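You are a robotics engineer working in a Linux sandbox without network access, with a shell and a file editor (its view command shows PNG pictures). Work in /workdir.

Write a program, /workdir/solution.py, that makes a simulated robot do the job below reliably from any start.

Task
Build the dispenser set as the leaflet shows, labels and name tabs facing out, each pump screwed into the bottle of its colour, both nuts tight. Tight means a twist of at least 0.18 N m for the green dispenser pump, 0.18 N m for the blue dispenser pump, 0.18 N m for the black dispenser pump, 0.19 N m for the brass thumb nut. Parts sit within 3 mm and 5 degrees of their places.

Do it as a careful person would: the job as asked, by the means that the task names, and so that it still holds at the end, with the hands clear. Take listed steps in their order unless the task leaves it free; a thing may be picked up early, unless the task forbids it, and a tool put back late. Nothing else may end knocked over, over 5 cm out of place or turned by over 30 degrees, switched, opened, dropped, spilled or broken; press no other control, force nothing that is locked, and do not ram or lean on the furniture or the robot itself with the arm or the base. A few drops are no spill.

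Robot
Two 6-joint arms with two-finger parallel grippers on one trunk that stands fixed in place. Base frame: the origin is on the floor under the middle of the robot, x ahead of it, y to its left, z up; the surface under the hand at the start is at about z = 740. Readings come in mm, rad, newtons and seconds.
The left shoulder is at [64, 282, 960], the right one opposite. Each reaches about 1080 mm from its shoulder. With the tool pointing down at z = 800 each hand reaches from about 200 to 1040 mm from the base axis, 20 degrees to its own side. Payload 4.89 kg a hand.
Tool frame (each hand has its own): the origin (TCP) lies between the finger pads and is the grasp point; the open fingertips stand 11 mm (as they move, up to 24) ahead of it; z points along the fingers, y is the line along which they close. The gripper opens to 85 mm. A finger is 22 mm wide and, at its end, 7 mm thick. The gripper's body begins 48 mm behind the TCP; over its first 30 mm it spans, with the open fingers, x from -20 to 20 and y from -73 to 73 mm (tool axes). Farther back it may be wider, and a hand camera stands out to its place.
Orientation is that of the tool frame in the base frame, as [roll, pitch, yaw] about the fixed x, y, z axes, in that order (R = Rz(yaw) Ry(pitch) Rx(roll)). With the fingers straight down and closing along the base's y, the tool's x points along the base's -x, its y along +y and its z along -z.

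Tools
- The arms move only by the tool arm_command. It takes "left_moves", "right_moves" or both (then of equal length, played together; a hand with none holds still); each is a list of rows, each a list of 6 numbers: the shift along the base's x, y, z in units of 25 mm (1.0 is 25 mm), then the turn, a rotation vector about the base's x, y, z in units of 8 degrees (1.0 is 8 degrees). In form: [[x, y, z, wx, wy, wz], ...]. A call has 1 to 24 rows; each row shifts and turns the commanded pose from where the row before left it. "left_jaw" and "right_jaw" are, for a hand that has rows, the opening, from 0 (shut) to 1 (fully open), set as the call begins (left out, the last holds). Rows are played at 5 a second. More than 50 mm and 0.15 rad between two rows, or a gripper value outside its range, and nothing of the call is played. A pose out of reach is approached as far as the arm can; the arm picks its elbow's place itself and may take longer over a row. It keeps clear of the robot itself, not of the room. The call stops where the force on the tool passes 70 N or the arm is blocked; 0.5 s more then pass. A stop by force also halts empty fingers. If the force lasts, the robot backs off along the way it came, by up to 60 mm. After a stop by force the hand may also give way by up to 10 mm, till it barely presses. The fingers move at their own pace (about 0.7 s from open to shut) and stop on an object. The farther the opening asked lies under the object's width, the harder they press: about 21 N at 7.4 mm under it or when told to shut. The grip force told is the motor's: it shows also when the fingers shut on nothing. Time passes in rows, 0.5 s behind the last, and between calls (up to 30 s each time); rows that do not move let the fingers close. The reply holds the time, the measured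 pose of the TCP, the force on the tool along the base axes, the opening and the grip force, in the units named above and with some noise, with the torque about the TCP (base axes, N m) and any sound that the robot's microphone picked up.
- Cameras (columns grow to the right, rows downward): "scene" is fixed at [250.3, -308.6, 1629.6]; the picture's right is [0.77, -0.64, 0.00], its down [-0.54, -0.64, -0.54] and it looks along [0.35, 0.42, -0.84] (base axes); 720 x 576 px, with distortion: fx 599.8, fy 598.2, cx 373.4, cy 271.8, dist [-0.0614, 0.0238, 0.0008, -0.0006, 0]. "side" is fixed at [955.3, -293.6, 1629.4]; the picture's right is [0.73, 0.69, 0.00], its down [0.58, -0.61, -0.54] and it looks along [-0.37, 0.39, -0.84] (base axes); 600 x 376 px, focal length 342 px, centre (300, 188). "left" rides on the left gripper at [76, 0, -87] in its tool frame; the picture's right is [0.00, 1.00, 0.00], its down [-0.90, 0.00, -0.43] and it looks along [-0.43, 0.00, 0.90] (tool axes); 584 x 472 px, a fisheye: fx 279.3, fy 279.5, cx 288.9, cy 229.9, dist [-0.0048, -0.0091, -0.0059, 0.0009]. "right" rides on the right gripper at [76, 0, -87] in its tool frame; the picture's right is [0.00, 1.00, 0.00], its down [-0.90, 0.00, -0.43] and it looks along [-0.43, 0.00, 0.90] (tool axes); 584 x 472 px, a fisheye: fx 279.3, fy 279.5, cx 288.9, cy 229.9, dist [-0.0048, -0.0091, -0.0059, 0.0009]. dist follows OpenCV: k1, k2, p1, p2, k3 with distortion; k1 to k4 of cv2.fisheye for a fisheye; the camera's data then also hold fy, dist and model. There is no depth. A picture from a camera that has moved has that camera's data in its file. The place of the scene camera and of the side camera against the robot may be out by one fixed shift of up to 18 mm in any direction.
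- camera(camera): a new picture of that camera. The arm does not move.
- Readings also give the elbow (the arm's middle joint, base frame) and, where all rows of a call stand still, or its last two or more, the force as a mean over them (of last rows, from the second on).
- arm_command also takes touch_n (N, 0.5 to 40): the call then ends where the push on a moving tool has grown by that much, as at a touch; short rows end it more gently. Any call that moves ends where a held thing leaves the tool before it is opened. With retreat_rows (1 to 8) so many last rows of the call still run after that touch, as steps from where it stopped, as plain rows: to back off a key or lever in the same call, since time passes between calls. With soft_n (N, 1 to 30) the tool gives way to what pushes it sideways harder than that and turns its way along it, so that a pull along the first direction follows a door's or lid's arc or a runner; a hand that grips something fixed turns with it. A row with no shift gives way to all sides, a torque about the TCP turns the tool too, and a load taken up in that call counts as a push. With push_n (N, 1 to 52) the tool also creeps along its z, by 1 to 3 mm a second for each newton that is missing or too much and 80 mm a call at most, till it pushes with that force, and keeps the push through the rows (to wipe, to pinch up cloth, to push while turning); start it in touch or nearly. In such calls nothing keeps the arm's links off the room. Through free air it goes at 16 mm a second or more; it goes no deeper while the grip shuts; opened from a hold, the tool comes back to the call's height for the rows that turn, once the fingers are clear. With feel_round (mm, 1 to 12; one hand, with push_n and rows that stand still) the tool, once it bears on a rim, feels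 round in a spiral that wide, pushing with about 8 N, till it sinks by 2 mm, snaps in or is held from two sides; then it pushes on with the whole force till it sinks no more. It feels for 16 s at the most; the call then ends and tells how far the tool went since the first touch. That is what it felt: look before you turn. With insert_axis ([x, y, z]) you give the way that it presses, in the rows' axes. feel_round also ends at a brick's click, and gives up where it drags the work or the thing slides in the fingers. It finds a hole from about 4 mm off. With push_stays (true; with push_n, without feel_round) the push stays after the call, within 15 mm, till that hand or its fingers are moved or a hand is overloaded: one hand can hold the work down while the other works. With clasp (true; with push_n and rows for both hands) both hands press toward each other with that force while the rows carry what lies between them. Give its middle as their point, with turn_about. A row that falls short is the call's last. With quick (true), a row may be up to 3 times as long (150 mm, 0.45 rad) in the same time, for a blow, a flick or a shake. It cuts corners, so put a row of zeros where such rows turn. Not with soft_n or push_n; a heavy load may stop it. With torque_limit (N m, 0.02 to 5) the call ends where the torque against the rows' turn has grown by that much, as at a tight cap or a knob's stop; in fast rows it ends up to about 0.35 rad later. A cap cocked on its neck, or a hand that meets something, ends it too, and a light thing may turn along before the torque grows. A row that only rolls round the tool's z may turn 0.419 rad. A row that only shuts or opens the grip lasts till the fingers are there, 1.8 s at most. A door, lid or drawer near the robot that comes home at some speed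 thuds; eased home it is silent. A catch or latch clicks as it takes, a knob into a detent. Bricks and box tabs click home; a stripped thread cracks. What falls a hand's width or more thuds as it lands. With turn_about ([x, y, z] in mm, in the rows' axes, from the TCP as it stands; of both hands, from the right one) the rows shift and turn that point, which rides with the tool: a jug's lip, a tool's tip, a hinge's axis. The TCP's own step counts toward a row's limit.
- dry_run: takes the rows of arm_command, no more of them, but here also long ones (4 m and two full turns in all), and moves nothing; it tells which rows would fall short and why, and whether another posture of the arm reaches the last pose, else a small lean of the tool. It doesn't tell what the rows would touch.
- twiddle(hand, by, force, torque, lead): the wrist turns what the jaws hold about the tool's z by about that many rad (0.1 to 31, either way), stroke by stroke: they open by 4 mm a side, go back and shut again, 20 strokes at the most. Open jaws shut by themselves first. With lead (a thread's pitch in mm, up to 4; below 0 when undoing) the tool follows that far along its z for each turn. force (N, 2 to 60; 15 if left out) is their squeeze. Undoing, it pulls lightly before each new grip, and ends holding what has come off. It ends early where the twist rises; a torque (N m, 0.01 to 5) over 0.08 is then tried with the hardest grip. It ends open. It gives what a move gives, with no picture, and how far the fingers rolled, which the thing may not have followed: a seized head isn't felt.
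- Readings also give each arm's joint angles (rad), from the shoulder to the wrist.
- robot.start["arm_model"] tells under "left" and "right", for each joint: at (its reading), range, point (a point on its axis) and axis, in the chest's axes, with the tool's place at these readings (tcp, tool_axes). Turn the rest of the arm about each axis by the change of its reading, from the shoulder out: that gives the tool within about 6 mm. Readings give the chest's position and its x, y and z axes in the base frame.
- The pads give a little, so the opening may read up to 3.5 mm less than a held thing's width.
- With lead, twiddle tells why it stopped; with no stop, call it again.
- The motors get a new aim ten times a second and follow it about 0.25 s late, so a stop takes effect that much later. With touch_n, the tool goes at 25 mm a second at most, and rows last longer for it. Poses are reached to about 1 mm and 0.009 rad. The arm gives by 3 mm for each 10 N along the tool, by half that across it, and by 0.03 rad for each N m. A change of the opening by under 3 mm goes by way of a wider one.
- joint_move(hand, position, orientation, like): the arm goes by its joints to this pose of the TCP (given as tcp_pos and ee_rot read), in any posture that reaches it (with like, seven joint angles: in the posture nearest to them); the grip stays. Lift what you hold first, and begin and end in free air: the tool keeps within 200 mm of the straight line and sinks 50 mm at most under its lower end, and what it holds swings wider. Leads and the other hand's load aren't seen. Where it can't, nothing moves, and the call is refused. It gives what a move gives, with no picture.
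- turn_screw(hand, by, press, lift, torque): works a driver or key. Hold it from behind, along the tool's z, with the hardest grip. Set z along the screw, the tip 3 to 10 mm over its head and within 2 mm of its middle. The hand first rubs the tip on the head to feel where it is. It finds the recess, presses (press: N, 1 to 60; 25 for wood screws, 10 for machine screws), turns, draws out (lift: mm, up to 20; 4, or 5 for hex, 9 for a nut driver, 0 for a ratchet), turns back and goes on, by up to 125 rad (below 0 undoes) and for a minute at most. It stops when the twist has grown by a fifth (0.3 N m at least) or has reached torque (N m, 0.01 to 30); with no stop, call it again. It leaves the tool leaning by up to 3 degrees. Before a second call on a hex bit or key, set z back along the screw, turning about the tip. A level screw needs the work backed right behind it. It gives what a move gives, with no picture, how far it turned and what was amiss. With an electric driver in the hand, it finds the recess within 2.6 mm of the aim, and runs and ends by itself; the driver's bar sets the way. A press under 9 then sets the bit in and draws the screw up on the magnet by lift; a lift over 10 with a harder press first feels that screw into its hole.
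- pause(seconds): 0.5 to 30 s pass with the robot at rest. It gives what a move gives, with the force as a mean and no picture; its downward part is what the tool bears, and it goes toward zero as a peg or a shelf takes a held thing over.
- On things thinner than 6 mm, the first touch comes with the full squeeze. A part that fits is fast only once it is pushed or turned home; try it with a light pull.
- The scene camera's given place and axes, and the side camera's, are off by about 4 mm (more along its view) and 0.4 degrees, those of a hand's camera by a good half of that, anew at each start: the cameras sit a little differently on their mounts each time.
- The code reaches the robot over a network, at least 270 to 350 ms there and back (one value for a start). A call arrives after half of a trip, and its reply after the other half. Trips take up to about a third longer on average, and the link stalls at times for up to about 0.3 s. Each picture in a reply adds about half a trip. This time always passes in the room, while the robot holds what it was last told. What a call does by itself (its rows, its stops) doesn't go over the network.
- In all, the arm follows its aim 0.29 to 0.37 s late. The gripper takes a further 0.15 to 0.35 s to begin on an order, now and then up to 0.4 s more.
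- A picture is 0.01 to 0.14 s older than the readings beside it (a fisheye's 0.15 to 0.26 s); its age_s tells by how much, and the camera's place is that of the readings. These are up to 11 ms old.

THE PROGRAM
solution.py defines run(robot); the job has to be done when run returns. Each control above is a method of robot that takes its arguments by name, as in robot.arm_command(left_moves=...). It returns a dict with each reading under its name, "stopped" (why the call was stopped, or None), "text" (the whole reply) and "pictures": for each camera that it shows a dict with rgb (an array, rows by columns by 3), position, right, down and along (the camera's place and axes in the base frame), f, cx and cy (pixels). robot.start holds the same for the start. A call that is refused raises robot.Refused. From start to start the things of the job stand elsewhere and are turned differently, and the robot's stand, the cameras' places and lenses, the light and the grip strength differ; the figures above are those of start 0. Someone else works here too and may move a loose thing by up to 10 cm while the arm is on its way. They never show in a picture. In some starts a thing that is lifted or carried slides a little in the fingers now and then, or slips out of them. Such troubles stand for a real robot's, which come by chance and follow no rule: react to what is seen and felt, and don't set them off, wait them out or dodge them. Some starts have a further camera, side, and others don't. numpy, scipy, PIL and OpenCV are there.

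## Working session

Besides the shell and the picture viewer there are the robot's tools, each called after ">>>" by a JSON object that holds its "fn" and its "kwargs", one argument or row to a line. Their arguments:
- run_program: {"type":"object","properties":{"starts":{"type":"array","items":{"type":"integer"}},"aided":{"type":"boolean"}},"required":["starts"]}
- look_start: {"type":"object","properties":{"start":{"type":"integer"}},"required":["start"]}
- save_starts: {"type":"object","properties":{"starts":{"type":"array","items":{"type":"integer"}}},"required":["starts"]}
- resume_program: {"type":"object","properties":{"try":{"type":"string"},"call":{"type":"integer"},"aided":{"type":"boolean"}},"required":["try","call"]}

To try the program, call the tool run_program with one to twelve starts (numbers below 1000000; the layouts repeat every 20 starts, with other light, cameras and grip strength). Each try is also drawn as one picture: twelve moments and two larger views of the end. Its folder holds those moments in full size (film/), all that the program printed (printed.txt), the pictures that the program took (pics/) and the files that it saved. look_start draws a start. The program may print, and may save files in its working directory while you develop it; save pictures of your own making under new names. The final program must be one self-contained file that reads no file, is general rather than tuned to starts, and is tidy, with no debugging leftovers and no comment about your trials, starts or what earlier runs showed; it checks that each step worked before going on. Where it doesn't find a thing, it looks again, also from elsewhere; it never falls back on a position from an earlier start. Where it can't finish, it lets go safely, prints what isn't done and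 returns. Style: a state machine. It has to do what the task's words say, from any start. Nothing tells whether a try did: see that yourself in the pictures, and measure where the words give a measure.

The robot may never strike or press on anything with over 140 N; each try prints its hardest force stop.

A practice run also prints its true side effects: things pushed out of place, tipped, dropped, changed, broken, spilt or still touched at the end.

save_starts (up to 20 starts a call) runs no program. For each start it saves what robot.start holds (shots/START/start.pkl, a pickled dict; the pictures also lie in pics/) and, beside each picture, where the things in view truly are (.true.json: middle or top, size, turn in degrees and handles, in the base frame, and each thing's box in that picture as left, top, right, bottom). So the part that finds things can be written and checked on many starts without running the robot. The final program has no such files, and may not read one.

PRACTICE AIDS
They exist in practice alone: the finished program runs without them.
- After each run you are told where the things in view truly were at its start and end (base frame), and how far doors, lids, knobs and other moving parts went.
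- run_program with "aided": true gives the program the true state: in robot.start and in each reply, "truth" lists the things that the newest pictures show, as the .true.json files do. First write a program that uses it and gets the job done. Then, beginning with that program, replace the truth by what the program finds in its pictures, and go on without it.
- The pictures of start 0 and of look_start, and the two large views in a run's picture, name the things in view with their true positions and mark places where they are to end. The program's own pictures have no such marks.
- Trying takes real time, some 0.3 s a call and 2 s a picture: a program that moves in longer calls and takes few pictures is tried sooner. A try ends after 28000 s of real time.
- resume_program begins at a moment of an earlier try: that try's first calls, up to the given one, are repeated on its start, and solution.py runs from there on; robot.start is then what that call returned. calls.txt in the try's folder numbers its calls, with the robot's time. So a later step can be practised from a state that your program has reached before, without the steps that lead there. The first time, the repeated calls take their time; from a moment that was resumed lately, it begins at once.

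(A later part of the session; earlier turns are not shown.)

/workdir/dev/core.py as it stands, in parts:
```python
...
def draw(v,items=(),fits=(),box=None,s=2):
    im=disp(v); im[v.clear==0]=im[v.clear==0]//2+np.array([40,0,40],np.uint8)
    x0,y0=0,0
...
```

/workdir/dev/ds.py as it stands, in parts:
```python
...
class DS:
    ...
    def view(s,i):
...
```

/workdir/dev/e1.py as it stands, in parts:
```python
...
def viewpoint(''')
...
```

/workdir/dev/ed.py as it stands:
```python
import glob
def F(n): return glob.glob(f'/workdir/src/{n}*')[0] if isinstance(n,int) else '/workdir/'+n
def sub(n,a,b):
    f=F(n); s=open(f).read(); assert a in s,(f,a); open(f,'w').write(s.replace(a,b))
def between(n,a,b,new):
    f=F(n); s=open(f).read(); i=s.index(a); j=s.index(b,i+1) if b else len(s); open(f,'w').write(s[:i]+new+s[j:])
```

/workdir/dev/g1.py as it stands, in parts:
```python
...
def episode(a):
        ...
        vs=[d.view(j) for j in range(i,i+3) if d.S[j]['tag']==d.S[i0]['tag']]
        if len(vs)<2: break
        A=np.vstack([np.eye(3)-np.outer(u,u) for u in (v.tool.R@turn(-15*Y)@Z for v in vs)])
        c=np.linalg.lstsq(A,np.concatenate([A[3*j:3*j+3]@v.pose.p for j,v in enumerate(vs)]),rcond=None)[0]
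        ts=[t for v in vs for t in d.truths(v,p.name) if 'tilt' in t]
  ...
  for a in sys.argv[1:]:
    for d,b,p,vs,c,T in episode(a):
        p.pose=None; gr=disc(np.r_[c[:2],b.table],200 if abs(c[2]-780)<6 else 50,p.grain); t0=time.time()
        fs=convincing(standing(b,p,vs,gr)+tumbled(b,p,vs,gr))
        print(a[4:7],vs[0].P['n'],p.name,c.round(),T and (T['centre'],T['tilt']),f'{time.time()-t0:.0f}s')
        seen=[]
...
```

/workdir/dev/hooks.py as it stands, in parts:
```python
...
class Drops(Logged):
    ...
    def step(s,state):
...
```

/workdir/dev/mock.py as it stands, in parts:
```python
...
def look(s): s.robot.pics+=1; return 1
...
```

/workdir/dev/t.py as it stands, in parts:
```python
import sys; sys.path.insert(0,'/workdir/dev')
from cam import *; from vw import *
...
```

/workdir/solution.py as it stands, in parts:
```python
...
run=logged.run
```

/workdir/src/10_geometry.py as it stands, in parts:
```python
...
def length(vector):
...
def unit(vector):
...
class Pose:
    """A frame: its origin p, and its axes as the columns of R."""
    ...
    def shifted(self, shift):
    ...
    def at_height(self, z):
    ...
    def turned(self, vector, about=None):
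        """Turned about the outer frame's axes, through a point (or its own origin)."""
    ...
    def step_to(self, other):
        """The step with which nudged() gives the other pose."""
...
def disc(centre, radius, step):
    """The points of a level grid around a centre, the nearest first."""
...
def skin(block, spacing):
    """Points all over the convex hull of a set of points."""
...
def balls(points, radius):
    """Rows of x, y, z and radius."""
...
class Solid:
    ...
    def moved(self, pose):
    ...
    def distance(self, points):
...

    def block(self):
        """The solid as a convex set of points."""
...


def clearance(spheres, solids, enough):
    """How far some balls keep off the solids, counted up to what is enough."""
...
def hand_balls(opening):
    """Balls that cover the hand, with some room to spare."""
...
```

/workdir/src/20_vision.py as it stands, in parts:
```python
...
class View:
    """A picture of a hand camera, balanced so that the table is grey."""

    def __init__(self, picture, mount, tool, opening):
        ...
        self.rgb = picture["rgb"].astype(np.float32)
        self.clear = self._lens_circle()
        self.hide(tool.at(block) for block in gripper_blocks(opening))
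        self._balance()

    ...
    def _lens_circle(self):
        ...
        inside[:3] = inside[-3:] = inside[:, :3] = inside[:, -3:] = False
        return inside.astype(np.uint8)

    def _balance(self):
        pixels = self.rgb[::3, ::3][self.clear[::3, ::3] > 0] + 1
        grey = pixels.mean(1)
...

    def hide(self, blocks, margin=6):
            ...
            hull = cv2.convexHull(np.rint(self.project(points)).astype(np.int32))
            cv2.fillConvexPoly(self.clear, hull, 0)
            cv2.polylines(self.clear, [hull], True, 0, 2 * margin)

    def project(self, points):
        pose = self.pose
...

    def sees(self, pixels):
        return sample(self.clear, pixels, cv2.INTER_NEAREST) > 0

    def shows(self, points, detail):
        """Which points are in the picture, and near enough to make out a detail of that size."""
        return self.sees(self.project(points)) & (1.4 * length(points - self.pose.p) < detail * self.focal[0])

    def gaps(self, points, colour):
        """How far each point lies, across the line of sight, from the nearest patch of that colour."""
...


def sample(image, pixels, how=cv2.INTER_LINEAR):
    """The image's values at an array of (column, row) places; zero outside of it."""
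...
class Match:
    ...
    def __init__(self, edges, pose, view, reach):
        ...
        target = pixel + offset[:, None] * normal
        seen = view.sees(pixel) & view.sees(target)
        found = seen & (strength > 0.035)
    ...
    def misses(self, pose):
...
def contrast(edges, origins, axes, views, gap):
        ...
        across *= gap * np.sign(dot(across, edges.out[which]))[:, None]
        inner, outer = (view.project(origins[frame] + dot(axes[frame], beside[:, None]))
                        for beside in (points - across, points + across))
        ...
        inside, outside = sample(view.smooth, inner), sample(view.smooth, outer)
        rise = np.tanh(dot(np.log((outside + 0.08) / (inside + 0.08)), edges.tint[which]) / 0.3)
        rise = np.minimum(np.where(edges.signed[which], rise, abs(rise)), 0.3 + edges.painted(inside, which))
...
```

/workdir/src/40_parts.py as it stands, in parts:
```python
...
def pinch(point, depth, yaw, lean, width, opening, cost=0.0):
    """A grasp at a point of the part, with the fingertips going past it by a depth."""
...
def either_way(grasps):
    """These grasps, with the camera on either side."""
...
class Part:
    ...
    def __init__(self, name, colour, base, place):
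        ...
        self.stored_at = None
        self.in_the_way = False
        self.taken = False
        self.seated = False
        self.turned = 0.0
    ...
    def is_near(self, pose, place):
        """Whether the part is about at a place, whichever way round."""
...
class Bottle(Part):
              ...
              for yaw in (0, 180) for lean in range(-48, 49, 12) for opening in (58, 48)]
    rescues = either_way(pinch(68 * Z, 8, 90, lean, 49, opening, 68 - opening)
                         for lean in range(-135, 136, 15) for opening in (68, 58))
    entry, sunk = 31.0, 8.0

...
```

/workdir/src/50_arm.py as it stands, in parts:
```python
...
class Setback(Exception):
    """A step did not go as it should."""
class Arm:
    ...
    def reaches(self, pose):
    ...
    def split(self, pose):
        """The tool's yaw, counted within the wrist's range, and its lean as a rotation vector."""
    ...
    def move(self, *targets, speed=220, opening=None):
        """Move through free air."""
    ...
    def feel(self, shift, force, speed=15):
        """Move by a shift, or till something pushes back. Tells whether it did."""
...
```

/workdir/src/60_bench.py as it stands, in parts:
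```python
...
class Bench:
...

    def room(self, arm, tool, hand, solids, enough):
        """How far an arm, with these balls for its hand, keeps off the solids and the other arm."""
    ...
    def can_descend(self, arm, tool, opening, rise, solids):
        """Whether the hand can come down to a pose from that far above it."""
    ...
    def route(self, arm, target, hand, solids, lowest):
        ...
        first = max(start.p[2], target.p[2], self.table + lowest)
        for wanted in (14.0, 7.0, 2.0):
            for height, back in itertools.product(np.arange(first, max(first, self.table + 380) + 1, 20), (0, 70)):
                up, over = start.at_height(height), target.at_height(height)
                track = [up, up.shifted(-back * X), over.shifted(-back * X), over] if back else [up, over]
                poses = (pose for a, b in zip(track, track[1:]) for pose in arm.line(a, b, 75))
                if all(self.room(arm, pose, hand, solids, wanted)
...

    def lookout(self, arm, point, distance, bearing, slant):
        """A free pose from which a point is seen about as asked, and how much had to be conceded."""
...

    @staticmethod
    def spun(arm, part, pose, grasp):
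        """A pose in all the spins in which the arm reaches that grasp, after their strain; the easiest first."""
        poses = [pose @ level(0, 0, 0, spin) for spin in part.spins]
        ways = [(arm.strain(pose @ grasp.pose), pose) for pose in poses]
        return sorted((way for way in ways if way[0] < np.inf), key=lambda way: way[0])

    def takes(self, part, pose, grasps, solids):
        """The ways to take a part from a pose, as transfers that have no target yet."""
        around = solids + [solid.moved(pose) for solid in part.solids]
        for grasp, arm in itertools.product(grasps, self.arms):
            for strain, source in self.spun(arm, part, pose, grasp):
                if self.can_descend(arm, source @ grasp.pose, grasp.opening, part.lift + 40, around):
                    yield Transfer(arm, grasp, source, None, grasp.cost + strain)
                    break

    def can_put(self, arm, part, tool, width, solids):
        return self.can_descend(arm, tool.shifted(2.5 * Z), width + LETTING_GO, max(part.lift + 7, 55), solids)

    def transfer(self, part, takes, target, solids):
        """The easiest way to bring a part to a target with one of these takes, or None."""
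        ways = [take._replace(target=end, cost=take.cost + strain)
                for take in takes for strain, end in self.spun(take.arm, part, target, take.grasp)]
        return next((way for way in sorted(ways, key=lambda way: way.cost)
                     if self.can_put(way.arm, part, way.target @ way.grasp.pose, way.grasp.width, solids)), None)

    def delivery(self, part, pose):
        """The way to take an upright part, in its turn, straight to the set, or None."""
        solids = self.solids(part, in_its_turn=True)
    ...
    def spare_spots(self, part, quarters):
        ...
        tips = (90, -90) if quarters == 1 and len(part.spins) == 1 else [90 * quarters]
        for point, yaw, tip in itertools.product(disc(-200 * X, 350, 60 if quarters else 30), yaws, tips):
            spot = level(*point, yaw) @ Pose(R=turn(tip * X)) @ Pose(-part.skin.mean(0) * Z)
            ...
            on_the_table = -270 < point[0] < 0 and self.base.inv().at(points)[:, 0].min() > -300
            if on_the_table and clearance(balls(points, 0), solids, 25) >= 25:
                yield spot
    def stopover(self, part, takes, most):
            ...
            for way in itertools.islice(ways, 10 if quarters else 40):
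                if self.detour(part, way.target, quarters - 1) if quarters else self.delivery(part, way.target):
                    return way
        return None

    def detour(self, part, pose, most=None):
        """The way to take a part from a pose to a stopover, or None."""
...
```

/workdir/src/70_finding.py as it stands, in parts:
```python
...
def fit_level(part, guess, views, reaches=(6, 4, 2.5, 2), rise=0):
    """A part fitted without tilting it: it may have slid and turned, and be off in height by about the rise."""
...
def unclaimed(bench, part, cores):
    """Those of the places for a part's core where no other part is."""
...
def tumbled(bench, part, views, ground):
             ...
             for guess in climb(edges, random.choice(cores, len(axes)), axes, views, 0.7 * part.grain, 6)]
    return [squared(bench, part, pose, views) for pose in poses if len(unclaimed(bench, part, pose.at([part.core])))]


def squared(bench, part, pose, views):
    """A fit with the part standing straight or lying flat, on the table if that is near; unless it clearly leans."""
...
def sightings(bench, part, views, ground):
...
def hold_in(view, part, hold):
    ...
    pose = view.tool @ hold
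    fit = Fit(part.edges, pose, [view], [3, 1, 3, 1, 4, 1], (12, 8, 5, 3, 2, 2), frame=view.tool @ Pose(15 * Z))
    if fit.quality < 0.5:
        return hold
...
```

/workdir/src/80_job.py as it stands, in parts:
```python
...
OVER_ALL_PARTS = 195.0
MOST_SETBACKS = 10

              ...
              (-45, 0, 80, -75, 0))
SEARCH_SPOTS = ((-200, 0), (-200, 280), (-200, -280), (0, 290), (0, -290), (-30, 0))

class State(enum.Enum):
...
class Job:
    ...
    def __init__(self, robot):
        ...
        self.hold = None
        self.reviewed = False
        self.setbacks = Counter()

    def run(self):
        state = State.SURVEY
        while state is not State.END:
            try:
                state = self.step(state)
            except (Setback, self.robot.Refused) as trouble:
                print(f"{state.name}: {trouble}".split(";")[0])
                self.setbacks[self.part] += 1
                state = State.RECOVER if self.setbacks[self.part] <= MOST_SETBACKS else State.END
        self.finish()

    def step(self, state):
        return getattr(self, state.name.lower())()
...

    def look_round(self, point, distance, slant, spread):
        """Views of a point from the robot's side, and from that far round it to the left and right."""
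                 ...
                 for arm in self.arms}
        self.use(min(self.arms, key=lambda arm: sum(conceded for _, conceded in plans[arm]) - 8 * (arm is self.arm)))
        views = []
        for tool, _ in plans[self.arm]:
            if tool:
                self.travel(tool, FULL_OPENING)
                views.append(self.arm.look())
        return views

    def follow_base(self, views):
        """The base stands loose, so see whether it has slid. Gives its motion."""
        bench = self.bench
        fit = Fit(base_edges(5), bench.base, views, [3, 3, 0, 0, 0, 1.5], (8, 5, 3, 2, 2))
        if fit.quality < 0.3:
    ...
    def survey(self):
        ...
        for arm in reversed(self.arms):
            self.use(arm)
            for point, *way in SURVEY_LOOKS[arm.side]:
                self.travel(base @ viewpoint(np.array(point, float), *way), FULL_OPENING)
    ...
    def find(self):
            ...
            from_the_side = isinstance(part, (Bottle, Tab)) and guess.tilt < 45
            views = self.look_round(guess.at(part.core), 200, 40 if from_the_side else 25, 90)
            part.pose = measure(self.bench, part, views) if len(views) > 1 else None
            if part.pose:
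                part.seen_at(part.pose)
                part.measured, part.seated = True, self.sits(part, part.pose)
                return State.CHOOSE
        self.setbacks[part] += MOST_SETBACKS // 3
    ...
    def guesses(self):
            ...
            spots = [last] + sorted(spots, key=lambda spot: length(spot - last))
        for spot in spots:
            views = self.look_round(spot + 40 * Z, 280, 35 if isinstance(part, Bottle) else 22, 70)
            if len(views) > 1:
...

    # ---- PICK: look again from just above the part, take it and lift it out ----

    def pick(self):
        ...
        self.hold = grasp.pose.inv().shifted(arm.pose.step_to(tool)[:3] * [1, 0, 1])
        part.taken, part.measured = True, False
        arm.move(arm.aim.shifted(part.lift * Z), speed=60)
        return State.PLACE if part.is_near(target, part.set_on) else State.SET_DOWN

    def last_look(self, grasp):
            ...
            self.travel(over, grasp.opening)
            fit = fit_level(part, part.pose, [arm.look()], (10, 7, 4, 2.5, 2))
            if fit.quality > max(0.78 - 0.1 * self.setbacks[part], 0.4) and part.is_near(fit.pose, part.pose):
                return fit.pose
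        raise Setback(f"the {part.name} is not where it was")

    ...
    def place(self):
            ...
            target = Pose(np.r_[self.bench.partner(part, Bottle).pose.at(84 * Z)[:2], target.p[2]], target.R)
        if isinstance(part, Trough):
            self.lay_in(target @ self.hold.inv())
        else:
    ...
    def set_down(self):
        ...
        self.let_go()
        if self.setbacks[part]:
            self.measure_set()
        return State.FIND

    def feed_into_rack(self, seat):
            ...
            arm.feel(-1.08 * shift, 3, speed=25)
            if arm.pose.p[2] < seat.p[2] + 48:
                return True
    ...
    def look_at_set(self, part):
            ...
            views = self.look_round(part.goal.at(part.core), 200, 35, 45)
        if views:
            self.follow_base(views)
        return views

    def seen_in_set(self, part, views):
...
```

```bash
cd /workdir && export OMP_NUM_THREADS=1 OPENBLAS_NUM_THREADS=1 && cat > /tmp/e.py <<'EOF'
import sys; sys.path.insert(0,'/workdir/dev')
from ed import *
sub(10,'''    def block(self):''','''    def far_side(self, eye, rays):
        """How far from the eye each ray leaves the solid; endless if it misses."""
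        half = self.half - 0.15 * self.radius * (X + Y)
        start, rays = (eye - self.middle) @ self.frame.R, rays @ self.frame.R + 1e-9
        enters, leaves = (-start / rays - abs(half / rays)).max(-1), (-start / rays + abs(half / rays)).min(-1)
        return np.where(leaves > np.maximum(enters, 0), leaves, np.inf)

    def block(self):''')
sub(20,'''        self.clear = self._lens_circle()
''','''        self.sight = self._lens_circle()
''')
sub(20,'''    """A picture of a hand camera, balanced so that the table is grey."""
''','''    """A picture of a hand camera, balanced so that the table is grey. sight tells how far each pixel sees."""
''')
sub(20,'return inside.astype(np.uint8)','return inside * np.float32(5000)')
sub(20,'self.clear[::3, ::3] > 0','self.sight[::3, ::3] > 0')
sub(20,'fillConvexPoly(self.clear','fillConvexPoly(self.sight')
sub(20,'polylines(self.clear','polylines(self.sight')
sub(20,'''    def project(self, points):''','''    def heed(self, solids, decoys):
        """Leave out what lies behind the solids, and all that is in line with the decoys."""
        flat = (np.dstack(np.indices(self.sight.shape)[::-1, 1::3, 1::3]) - self.centre) / self.focal
        rays = np.dstack([unit(flat) * np.sin(length(flat))[..., None], np.cos(length(flat))]) @ self.pose.R.T
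        sight = np.min([solid.far_side(self.pose.p, rays) for solid in solids], 0)
        for solid in decoys:
            sight[cv2.dilate(np.isfinite(solid.far_side(self.pose.p, rays)).astype(np.uint8), None) > 0] = 0
        sight = cv2.resize(sight.astype(np.float32), self.sight.shape[::-1], interpolation=cv2.INTER_NEAREST)
        self.sight = np.minimum(self.sight, sight)
        return self

    def project(self, points):''')
between(20,'    def sees(self, pixels):','    def gaps(','''    def sees(self, points, pixels):
        return sample(self.sight, pixels, cv2.INTER_NEAREST) > length(points - self.stated.p)

    def shows(self, points, detail):
        """Which points are in sight, and near enough to make out a detail of that size."""
        return self.sees(points, self.project(points)) & (1.4 * length(points - self.pose.p) < detail * self.focal[0])

''')
sub(20,'seen = view.sees(pixel) & view.sees(target)','seen = view.sees(pose.at(edges.point), np.stack([pixel, target])).all(0)')
between(20,'''        inner, outer = (view.project(origins[frame]''','''        rise = np.tanh''','''        beside = np.stack([origins[frame] + dot(axes[frame], (points + side * across)[:, None]) for side in (-1, 1)])
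        pixels = view.project(beside)
        seen = view.sees(beside[0], pixels).all(0)
        inside, outside = sample(view.smooth, pixels)
''')
sub(20,'length(points - self.stated.p)','length(points - self.pose.p)')
# parts
between(40,'''    rescues = either_way(pinch(68 * Z''','''    entry, sunk = 31.0''','''    rescues = either_way([pinch(z * Z, depth, yaw, lean, width, width + room, abs(z - 66) / 2 + 28 - room - depth)
                          for yaw, width in ((0, 38), (90, 49)) for lean in range(-135, 136, 15)
                          for z in (66, 86, 44, 22) for depth, room in ((8, 20), (8, 10), (1, 10))]
                         + [pinch(119 * Z, 3, yaw, 90, 24, 38, 60) for yaw in range(0, 360, 15)])
''')
# bench
between(60,'    def lookout(self','    @staticmethod','''    def lookout(self, arm, point, distance, bearing, slant, screens):
        """A free pose from which a point is seen about as asked, past the screens, and how much was conceded."""
        solids, choices = self.solids(), []
        bearings_, slants = bearing * np.array([1, 0.75, 0.5, 1, 1]) + [0, 0, 0, 35, -35], slant + np.r_[0, 12, -15, 25]
        for (i, bearing), (j, slant), k in itertools.product(enumerate(bearings_), enumerate(slants), range(3)):
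            tool = viewpoint(point, distance + 40 * k, bearing, slant)
            line = balls(np.linspace(point, tool.at(CAMERA), 30)[3:], 9)
            choices.append((6 * i + 3 * j + k + 35 * (clearance(line, screens, 0) < 0), tool))
        for conceded, tool in sorted(choices, key=lambda choice: choice[0]):
            if arm.reaches(tool) and self.room(arm, tool, hand_balls(85), solids, 15) >= 15:
                return tool, conceded
        return None, 70

''')
sub(60,'bearings_, slants = bearing * np.array([1, 0.75, 0.5, 1, 1]) + [0, 0, 0, 35, -35], slant + np.r_[0, 12, -15, 25]','''headings = (bearing, 0.75 * bearing, 0.5 * bearing, bearing + 35, bearing - 35)
        slants = (slant, slant + 12, slant - 15, slant + 25)''')
sub(60,'enumerate(bearings_)','enumerate(headings)')
sub(60,'''    def room(self, arm''','''    def decoys(self, part):
        """The solids of the other parts that are of this one's colour all over."""
        return [solid.moved(other.pose) for other in self.parts for solid in other.solids
                if other.pose and other is not part and other.colour == part.colour and not isinstance(other, Bottle)]

    def room(self, arm''')
sub(60,'''            for height, back in itertools.product(np.arange(first, max(first, self.table + 380) + 1, 20), (0, 70)):
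                up, over = start.at_height(height), target.at_height(height)
                track = [up, up.shifted(-back * X), over.shifted(-back * X), over] if back else [up, over]
''','''            for height, swerve in itertools.product(heights, (0 * X, -70 * X, 110 * arm.outward * Y)):
                up, over = start.at_height(height), target.at_height(height)
                track = [up, up.shifted(swerve), over.shifted(swerve), over] if swerve.any() else [up, over]
''')
sub(60,'''        for wanted in (14.0''','''        heights = np.arange(first, max(first, self.table + 380) + 1, 20)
        for wanted in (14.0''')
between(60,'    def takes(self','    def can_put','''    @staticmethod
    def way_out(part, pose, solids):
        """The least shift along its tube after which a fallen pump can be lifted straight up."""
        if isinstance(part, Pump) and pose.tilt > 3:
            points, lifts = pose.at(part.skin[::2]), np.outer(np.arange(20, 130, 5), Z)
            untouched = [solid for solid in solids if solid.distance(points).min() > -3]
            for draw in sorted(range(-120 * (pose.tilt > 80), 141, 20), key=abs):
                shift = np.maximum(draw * pose.R[:, 2], [-np.inf, -np.inf, 0.15 * abs(draw)])
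                drawn, lifted = (balls((points + way[:, None]).reshape(-1, 3), 0)
                                 for way in (np.linspace(0, shift, 8), shift + lifts))
                if clearance(lifted, solids, 3) >= 3 and clearance(drawn, untouched, 0) > -4:
                    return shift
        return np.zeros(3)

    def takes(self, part, pose, grasps, solids):
        """The ways to take a part from a pose, as transfers that have no target yet."""
        around, way_out = solids + [solid.moved(pose) for solid in part.solids], self.way_out(part, pose, solids)
        for grasp, arm in itertools.product(grasps, self.arms):
            for strain, source in self.spun(arm, part, pose, grasp):
                tool = source @ grasp.pose
                if (self.can_descend(arm, tool, grasp.opening, part.lift + 40, around)
                        and all(self.can_put(arm, part, tool.shifted(share * way_out), grasp.width, solids)
                                for share in (1, 0.5) if way_out.any())):
                    failures = sum(length(tool.step_to(failed)) < 25 for failed in part.failed_takes)
                    yield Transfer(arm, grasp, source, None, grasp.cost + strain + 20 * failures)
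                    break

''')
sub(60,'''                if self.detour(part, way.target, quarters - 1) if quarters else self.delivery(part, way.target):
                    return way
''','''                beside = (way.target.turned(3 * side * Z, way.target.at(part.middle)).shifted(3 * side * (X + Y))
                          for side in (-1, 1))
                if all(self.detour(part, pose, quarters - 1) if quarters else self.delivery(part, pose)
                       for pose in beside):
                    return way
''')
sub(60,'disc(-200 * X, 350, 60 if quarters else 30)','disc(-200 * X, 400, 45 if quarters else 30)')
sub(60,'clearance(balls(points, 0), solids, 25) >= 25','clearance(balls(points, 0), solids, 22) >= 22')
sub(40,'''        self.in_the_way = False
''','''        self.in_the_way = False
        self.failed_takes = []
''')
# finding
sub(70,'''    return [squared(bench, part, pose, views) for pose in poses if len(unclaimed(bench, part, pose.at([part.core])))]
''','''    borne = [pose for pose in poses if clearance(balls(pose.at(part.skin), 10), bench.solids(part), 0) < 0]
    return [squared(bench, part, pose, views) for pose in borne if len(unclaimed(bench, part, pose.at([part.core])))]
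''')
between(70,'''    fit = Fit(part.edges, pose, [view], [3, 1, 3''','''    if fit.quality < 0.5:''','''    pads = view.tool @ Pose(15 * Z)
    fits = [Fit(part.edges, pose.turned(swing * pads.R[:, 1], pads.p), [view], [3, 1, 3, 1, 4, 1], (12, 8, 5, 3, 2, 2),
                frame=pads) for swing in (0, -12, 12, -24, 24, -36, 36)]
    fit = max(fits, key=lambda fit: fit.quality + 0.3 * (fit is fits[0]))
''')
# job
between(80,'    def run(self):','    def step(self','''    def run(self):
        state = State.SURVEY
        while state is not State.END and self.setbacks[self.part] <= MOST_SETBACKS:
            try:
                state = self.step(state)
            except (Setback, self.robot.Refused) as trouble:
                print(f"{state.name}: {trouble}".split(";")[0])
                self.setbacks[self.part] += 1
                state = State.RECOVER
        self.finish()

''')
sub(80,'MOST_SETBACKS = 10','MOST_SETBACKS = 15')
between(80,'    def look_round(self','''        self.use(min(self.arms''','''    def look_round(self, point, distance, slant, spread, screens=()):
        """Views of a point from the robot's side, and from that far round it to the left and right."""
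        plans = {arm: [self.bench.lookout(arm, point, distance, side * spread, slant, screens) for side in (-1, 0, 1)]
                 for arm in self.arms}
''')
sub(80,'''            views = self.look_round(guess.at(part.core), 200, 40 if from_the_side else 25, 90)
''','''            views = self.look_for_part(guess.at(part.core), 200, 40 if from_the_side else 25, 90)
''')
between(80,'''        for spot in spots:
            views''','    # ---- PICK','''        views = []
        for spot in spots:
            views += self.look_for_part(spot + 25 * Z, 290, 35 if isinstance(part, Bottle) else 22, 70)
            if len(views) > 1:
                yield from sightings(bench, part, views, disc(spot, 200, part.grain))

    def look_for_part(self, *where):
        solids, decoys = self.bench.solids(self.part), self.bench.decoys(self.part)
        return [view.heed(solids, decoys) for view in self.look_round(*where, solids)]

''')
sub(80,'''        self.use(arm)
        in_the_set''','''        part.failed_takes.append(part.pose @ grasp.pose)
        self.use(arm)
        in_the_set''')
sub(80,'''        part.taken, part.measured = True, False
        arm.move(arm.aim.shifted(part.lift * Z), speed=60)
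''','''        part.taken, part.measured, part.failed_takes = True, False, []
        way_out = bench.way_out(part, part.pose, bench.solids(part))
        if way_out.any():
            arm.feel(way_out, 5, speed=25)
        arm.move(arm.aim.at_height(max(tool.p[2] + part.lift, arm.aim.p[2])), speed=60)
''')
between(80,'''            fit = fit_level(part, part.pose, [arm.look()]''','''        raise Setback(f"the {part.name} is not where''','''            fit = fit_level(part, part.pose, [arm.look().heed(self.bench.solids(part), ())], (10, 7, 4, 2.5, 2))
            if fit.quality > 0.72 and part.is_near(fit.pose, part.pose):
                return fit.pose
            if self.just_found is part and (fit.expected < 20 or fit.quality > 0.3):
                return part.pose
''')
sub(80,'''                part.measured, part.seated = True, self.sits(part, part.pose)
''','''                part.measured, part.seated, self.just_found = True, self.sits(part, part.pose), part
''')
sub(80,'''        self.reviewed = False
''','''        self.just_found = None
        self.set_nudged = False
        self.reviewed = False
''')
sub(80,'''        if self.setbacks[part]:
            self.measure_set()
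''','''        self.setbacks[part] += 1
        if self.set_nudged:
            self.measure_set()
''')
sub(80,'''        if isinstance(part, Trough):
            self.lay_in(''','''        self.set_nudged = True
        if isinstance(part, Trough):
            self.lay_in(''')
sub(80,'''        if views:
            self.follow_base(views)
''','''        if views:
            self.follow_base(views)
            self.set_nudged = False
''')
sub(80,'seat.p[2] + 48','seat.p[2] + 33')
sub(80,'(0, 290), (0, -290), (-30, 0))','(0, 290), (0, -380), (10, -190), (-50, 0))')
sub('dev/core.py','v.clear==0','v.sight==0')
sub('dev/g1.py','''        if len(vs)<2: break
''','''        if len(vs)<2: break
        vs=[v.heed(b.solids(p),b.decoys(p)) for v in vs]
''')
sub('dev/g1.py','''    for d,b,p,vs,c,T in episode(a):
''','''    al=[]
    for d,b,p,vs,c,T in episode(a):
        if c[2]<792: al=vs+al; vs=al
''')
sub('dev/g1.py','abs(c[2]-780)<6','c[2]<792')
EOF
python3 /tmp/e.py; (python3 dev/g1.py 017:400:906:2 017:401:636:2 017:404:680:2 017:400:423:6 017:404:438:6 > /tmp/m1.txt 2>&1 & python3 dev/g2.py 017:403:254 017:412:153 017:403:324 017:403:108 017:409:120 017:409:756 017:414:743 2>&1 | grep -v '^    \[' > /tmp/m2.txt; wait; cat /tmp/m[12].txt | dev/cl)
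```

```text
400 914 black name tab [703. -41. 779.] [689,48,754],0 3s
 off 1 t0 q 0.65 0.75 gap -0.4
400 924 black name tab [710. -14. 851.] [689,48,754],0 2s
 off 0 t180 q 0.64 0.70 gap 0
401 643 black name tab [473. 201. 774.] [461,226,759],4 3s
 off 6 t0 q 0.47 0.55 gap -5.2
401 653 black name tab [588. 77. 852.] [461,226,759],4 2s
 off 214 t125 q 0.59 0.70 gap -13.2
 off 232 t0 q 0.34 0.45 gap -12.2
404 687 black name tab [551. 199. 779.] [525,283,761],17 3s
 off 3 t9 q 0.86 0.89 gap -3.8
404 697 black name tab [620. 85. 836.] [525,283,761],17 2s
400 430 black pump [ 757. -164. 781.] [813,-167,754],90 3s
400 440 black pump [587. -75. 840.] [813,-167,754],90 2s
400 450 black pump [ 785. -290. 780.] [813,-167,754],90 7s
 off 0 t90 q 0.83 0.85 gap -0.8
 off 278 t76 q 0.54 0.57 gap -20
400 460 black pump [ 767. -499. 752.] [813,-167,754],90 8s
 off 497 t139 q 0.54 0.53 gap -20
 off 280 t90 q 0.40 0.50 gap -20
400 470 black pump [755. -1. 779.] [813,-167,754],90 8s
400 479 black pump [ 586. -280. 781.] [813,-167,754],90 9s
404 445 black pump [619. -92. 778.] [680,-91,765],100 4s
 off 13 t118 q 0.79 0.53 gap -27.8
404 455 black pump [ 685. -189. 789.] [680,-91,765],100 8s
 off 2 t99 q 0.79 0.82 gap -22.4
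 off 254 t90 q 0.49 0.60 gap -19.6
404 465 black pump [ 653. -387. 768.] [680,-91,765],100 9s
 off 455 t149 q 0.39 0.54 gap -19.9
404 475 black pump [ 485. -178. 789.] [680,-91,765],100 10s
404 484 black pump [655. 102. 786.] [680,-91,765],100 9s
404 493 black pump [485. 102. 787.] [680,-91,765],100 11s
017:403:254 blue bottle [-115.5,168.4,37.1] yaw -180 tilt 90 takes [0,8] spots [320,110] lw24l10>t90l30@[-80,210] lw49l45>t0l45@[-80,210] OK 19s
017:412:153 blue bottle [-113.3,312.1,22.9] yaw -92.1 tilt 90 takes [0,79] spots [400,118] lw24l30>t90l45@[-221,315] lw49l45>t0l45@[-170,120] OK 19s
017:403:324 green bottle [-185.9,302.2,19] yaw -62.2 tilt 90 takes [0,99] spots [443,200] lw49l45>t0l45@[-80,210] OK 4s
017:403:108 black bottle [-33.6,315.1,18.8] yaw 136.5 tilt 90 takes [0,22] spots [314,88] lw49l2>t90l0@[-80,210] lw49l45>t0l45@[-80,210] OK 18s
017:409:120 black bottle [-31.4,189.6,18.8] yaw -160.5 tilt 90 takes [0,54] spots [332,58] lw49l1>t90l0@[-245,-203] lw49l30>t0l60@[-230,-180] OK 19s
017:409:756 blue pump [-132.4,-260.9,129.2] yaw -1 tilt 65.6 takes [8,145] spots [18,196] lw28l55>t0l12@[-156,-286] OK 2s
017:414:743 green pump [-65,-171.3,30.6] yaw -81.1 tilt 75.6 takes [0,33] spots [18,224] rw28l37>t0l45@[26,-280] OK 4s
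```

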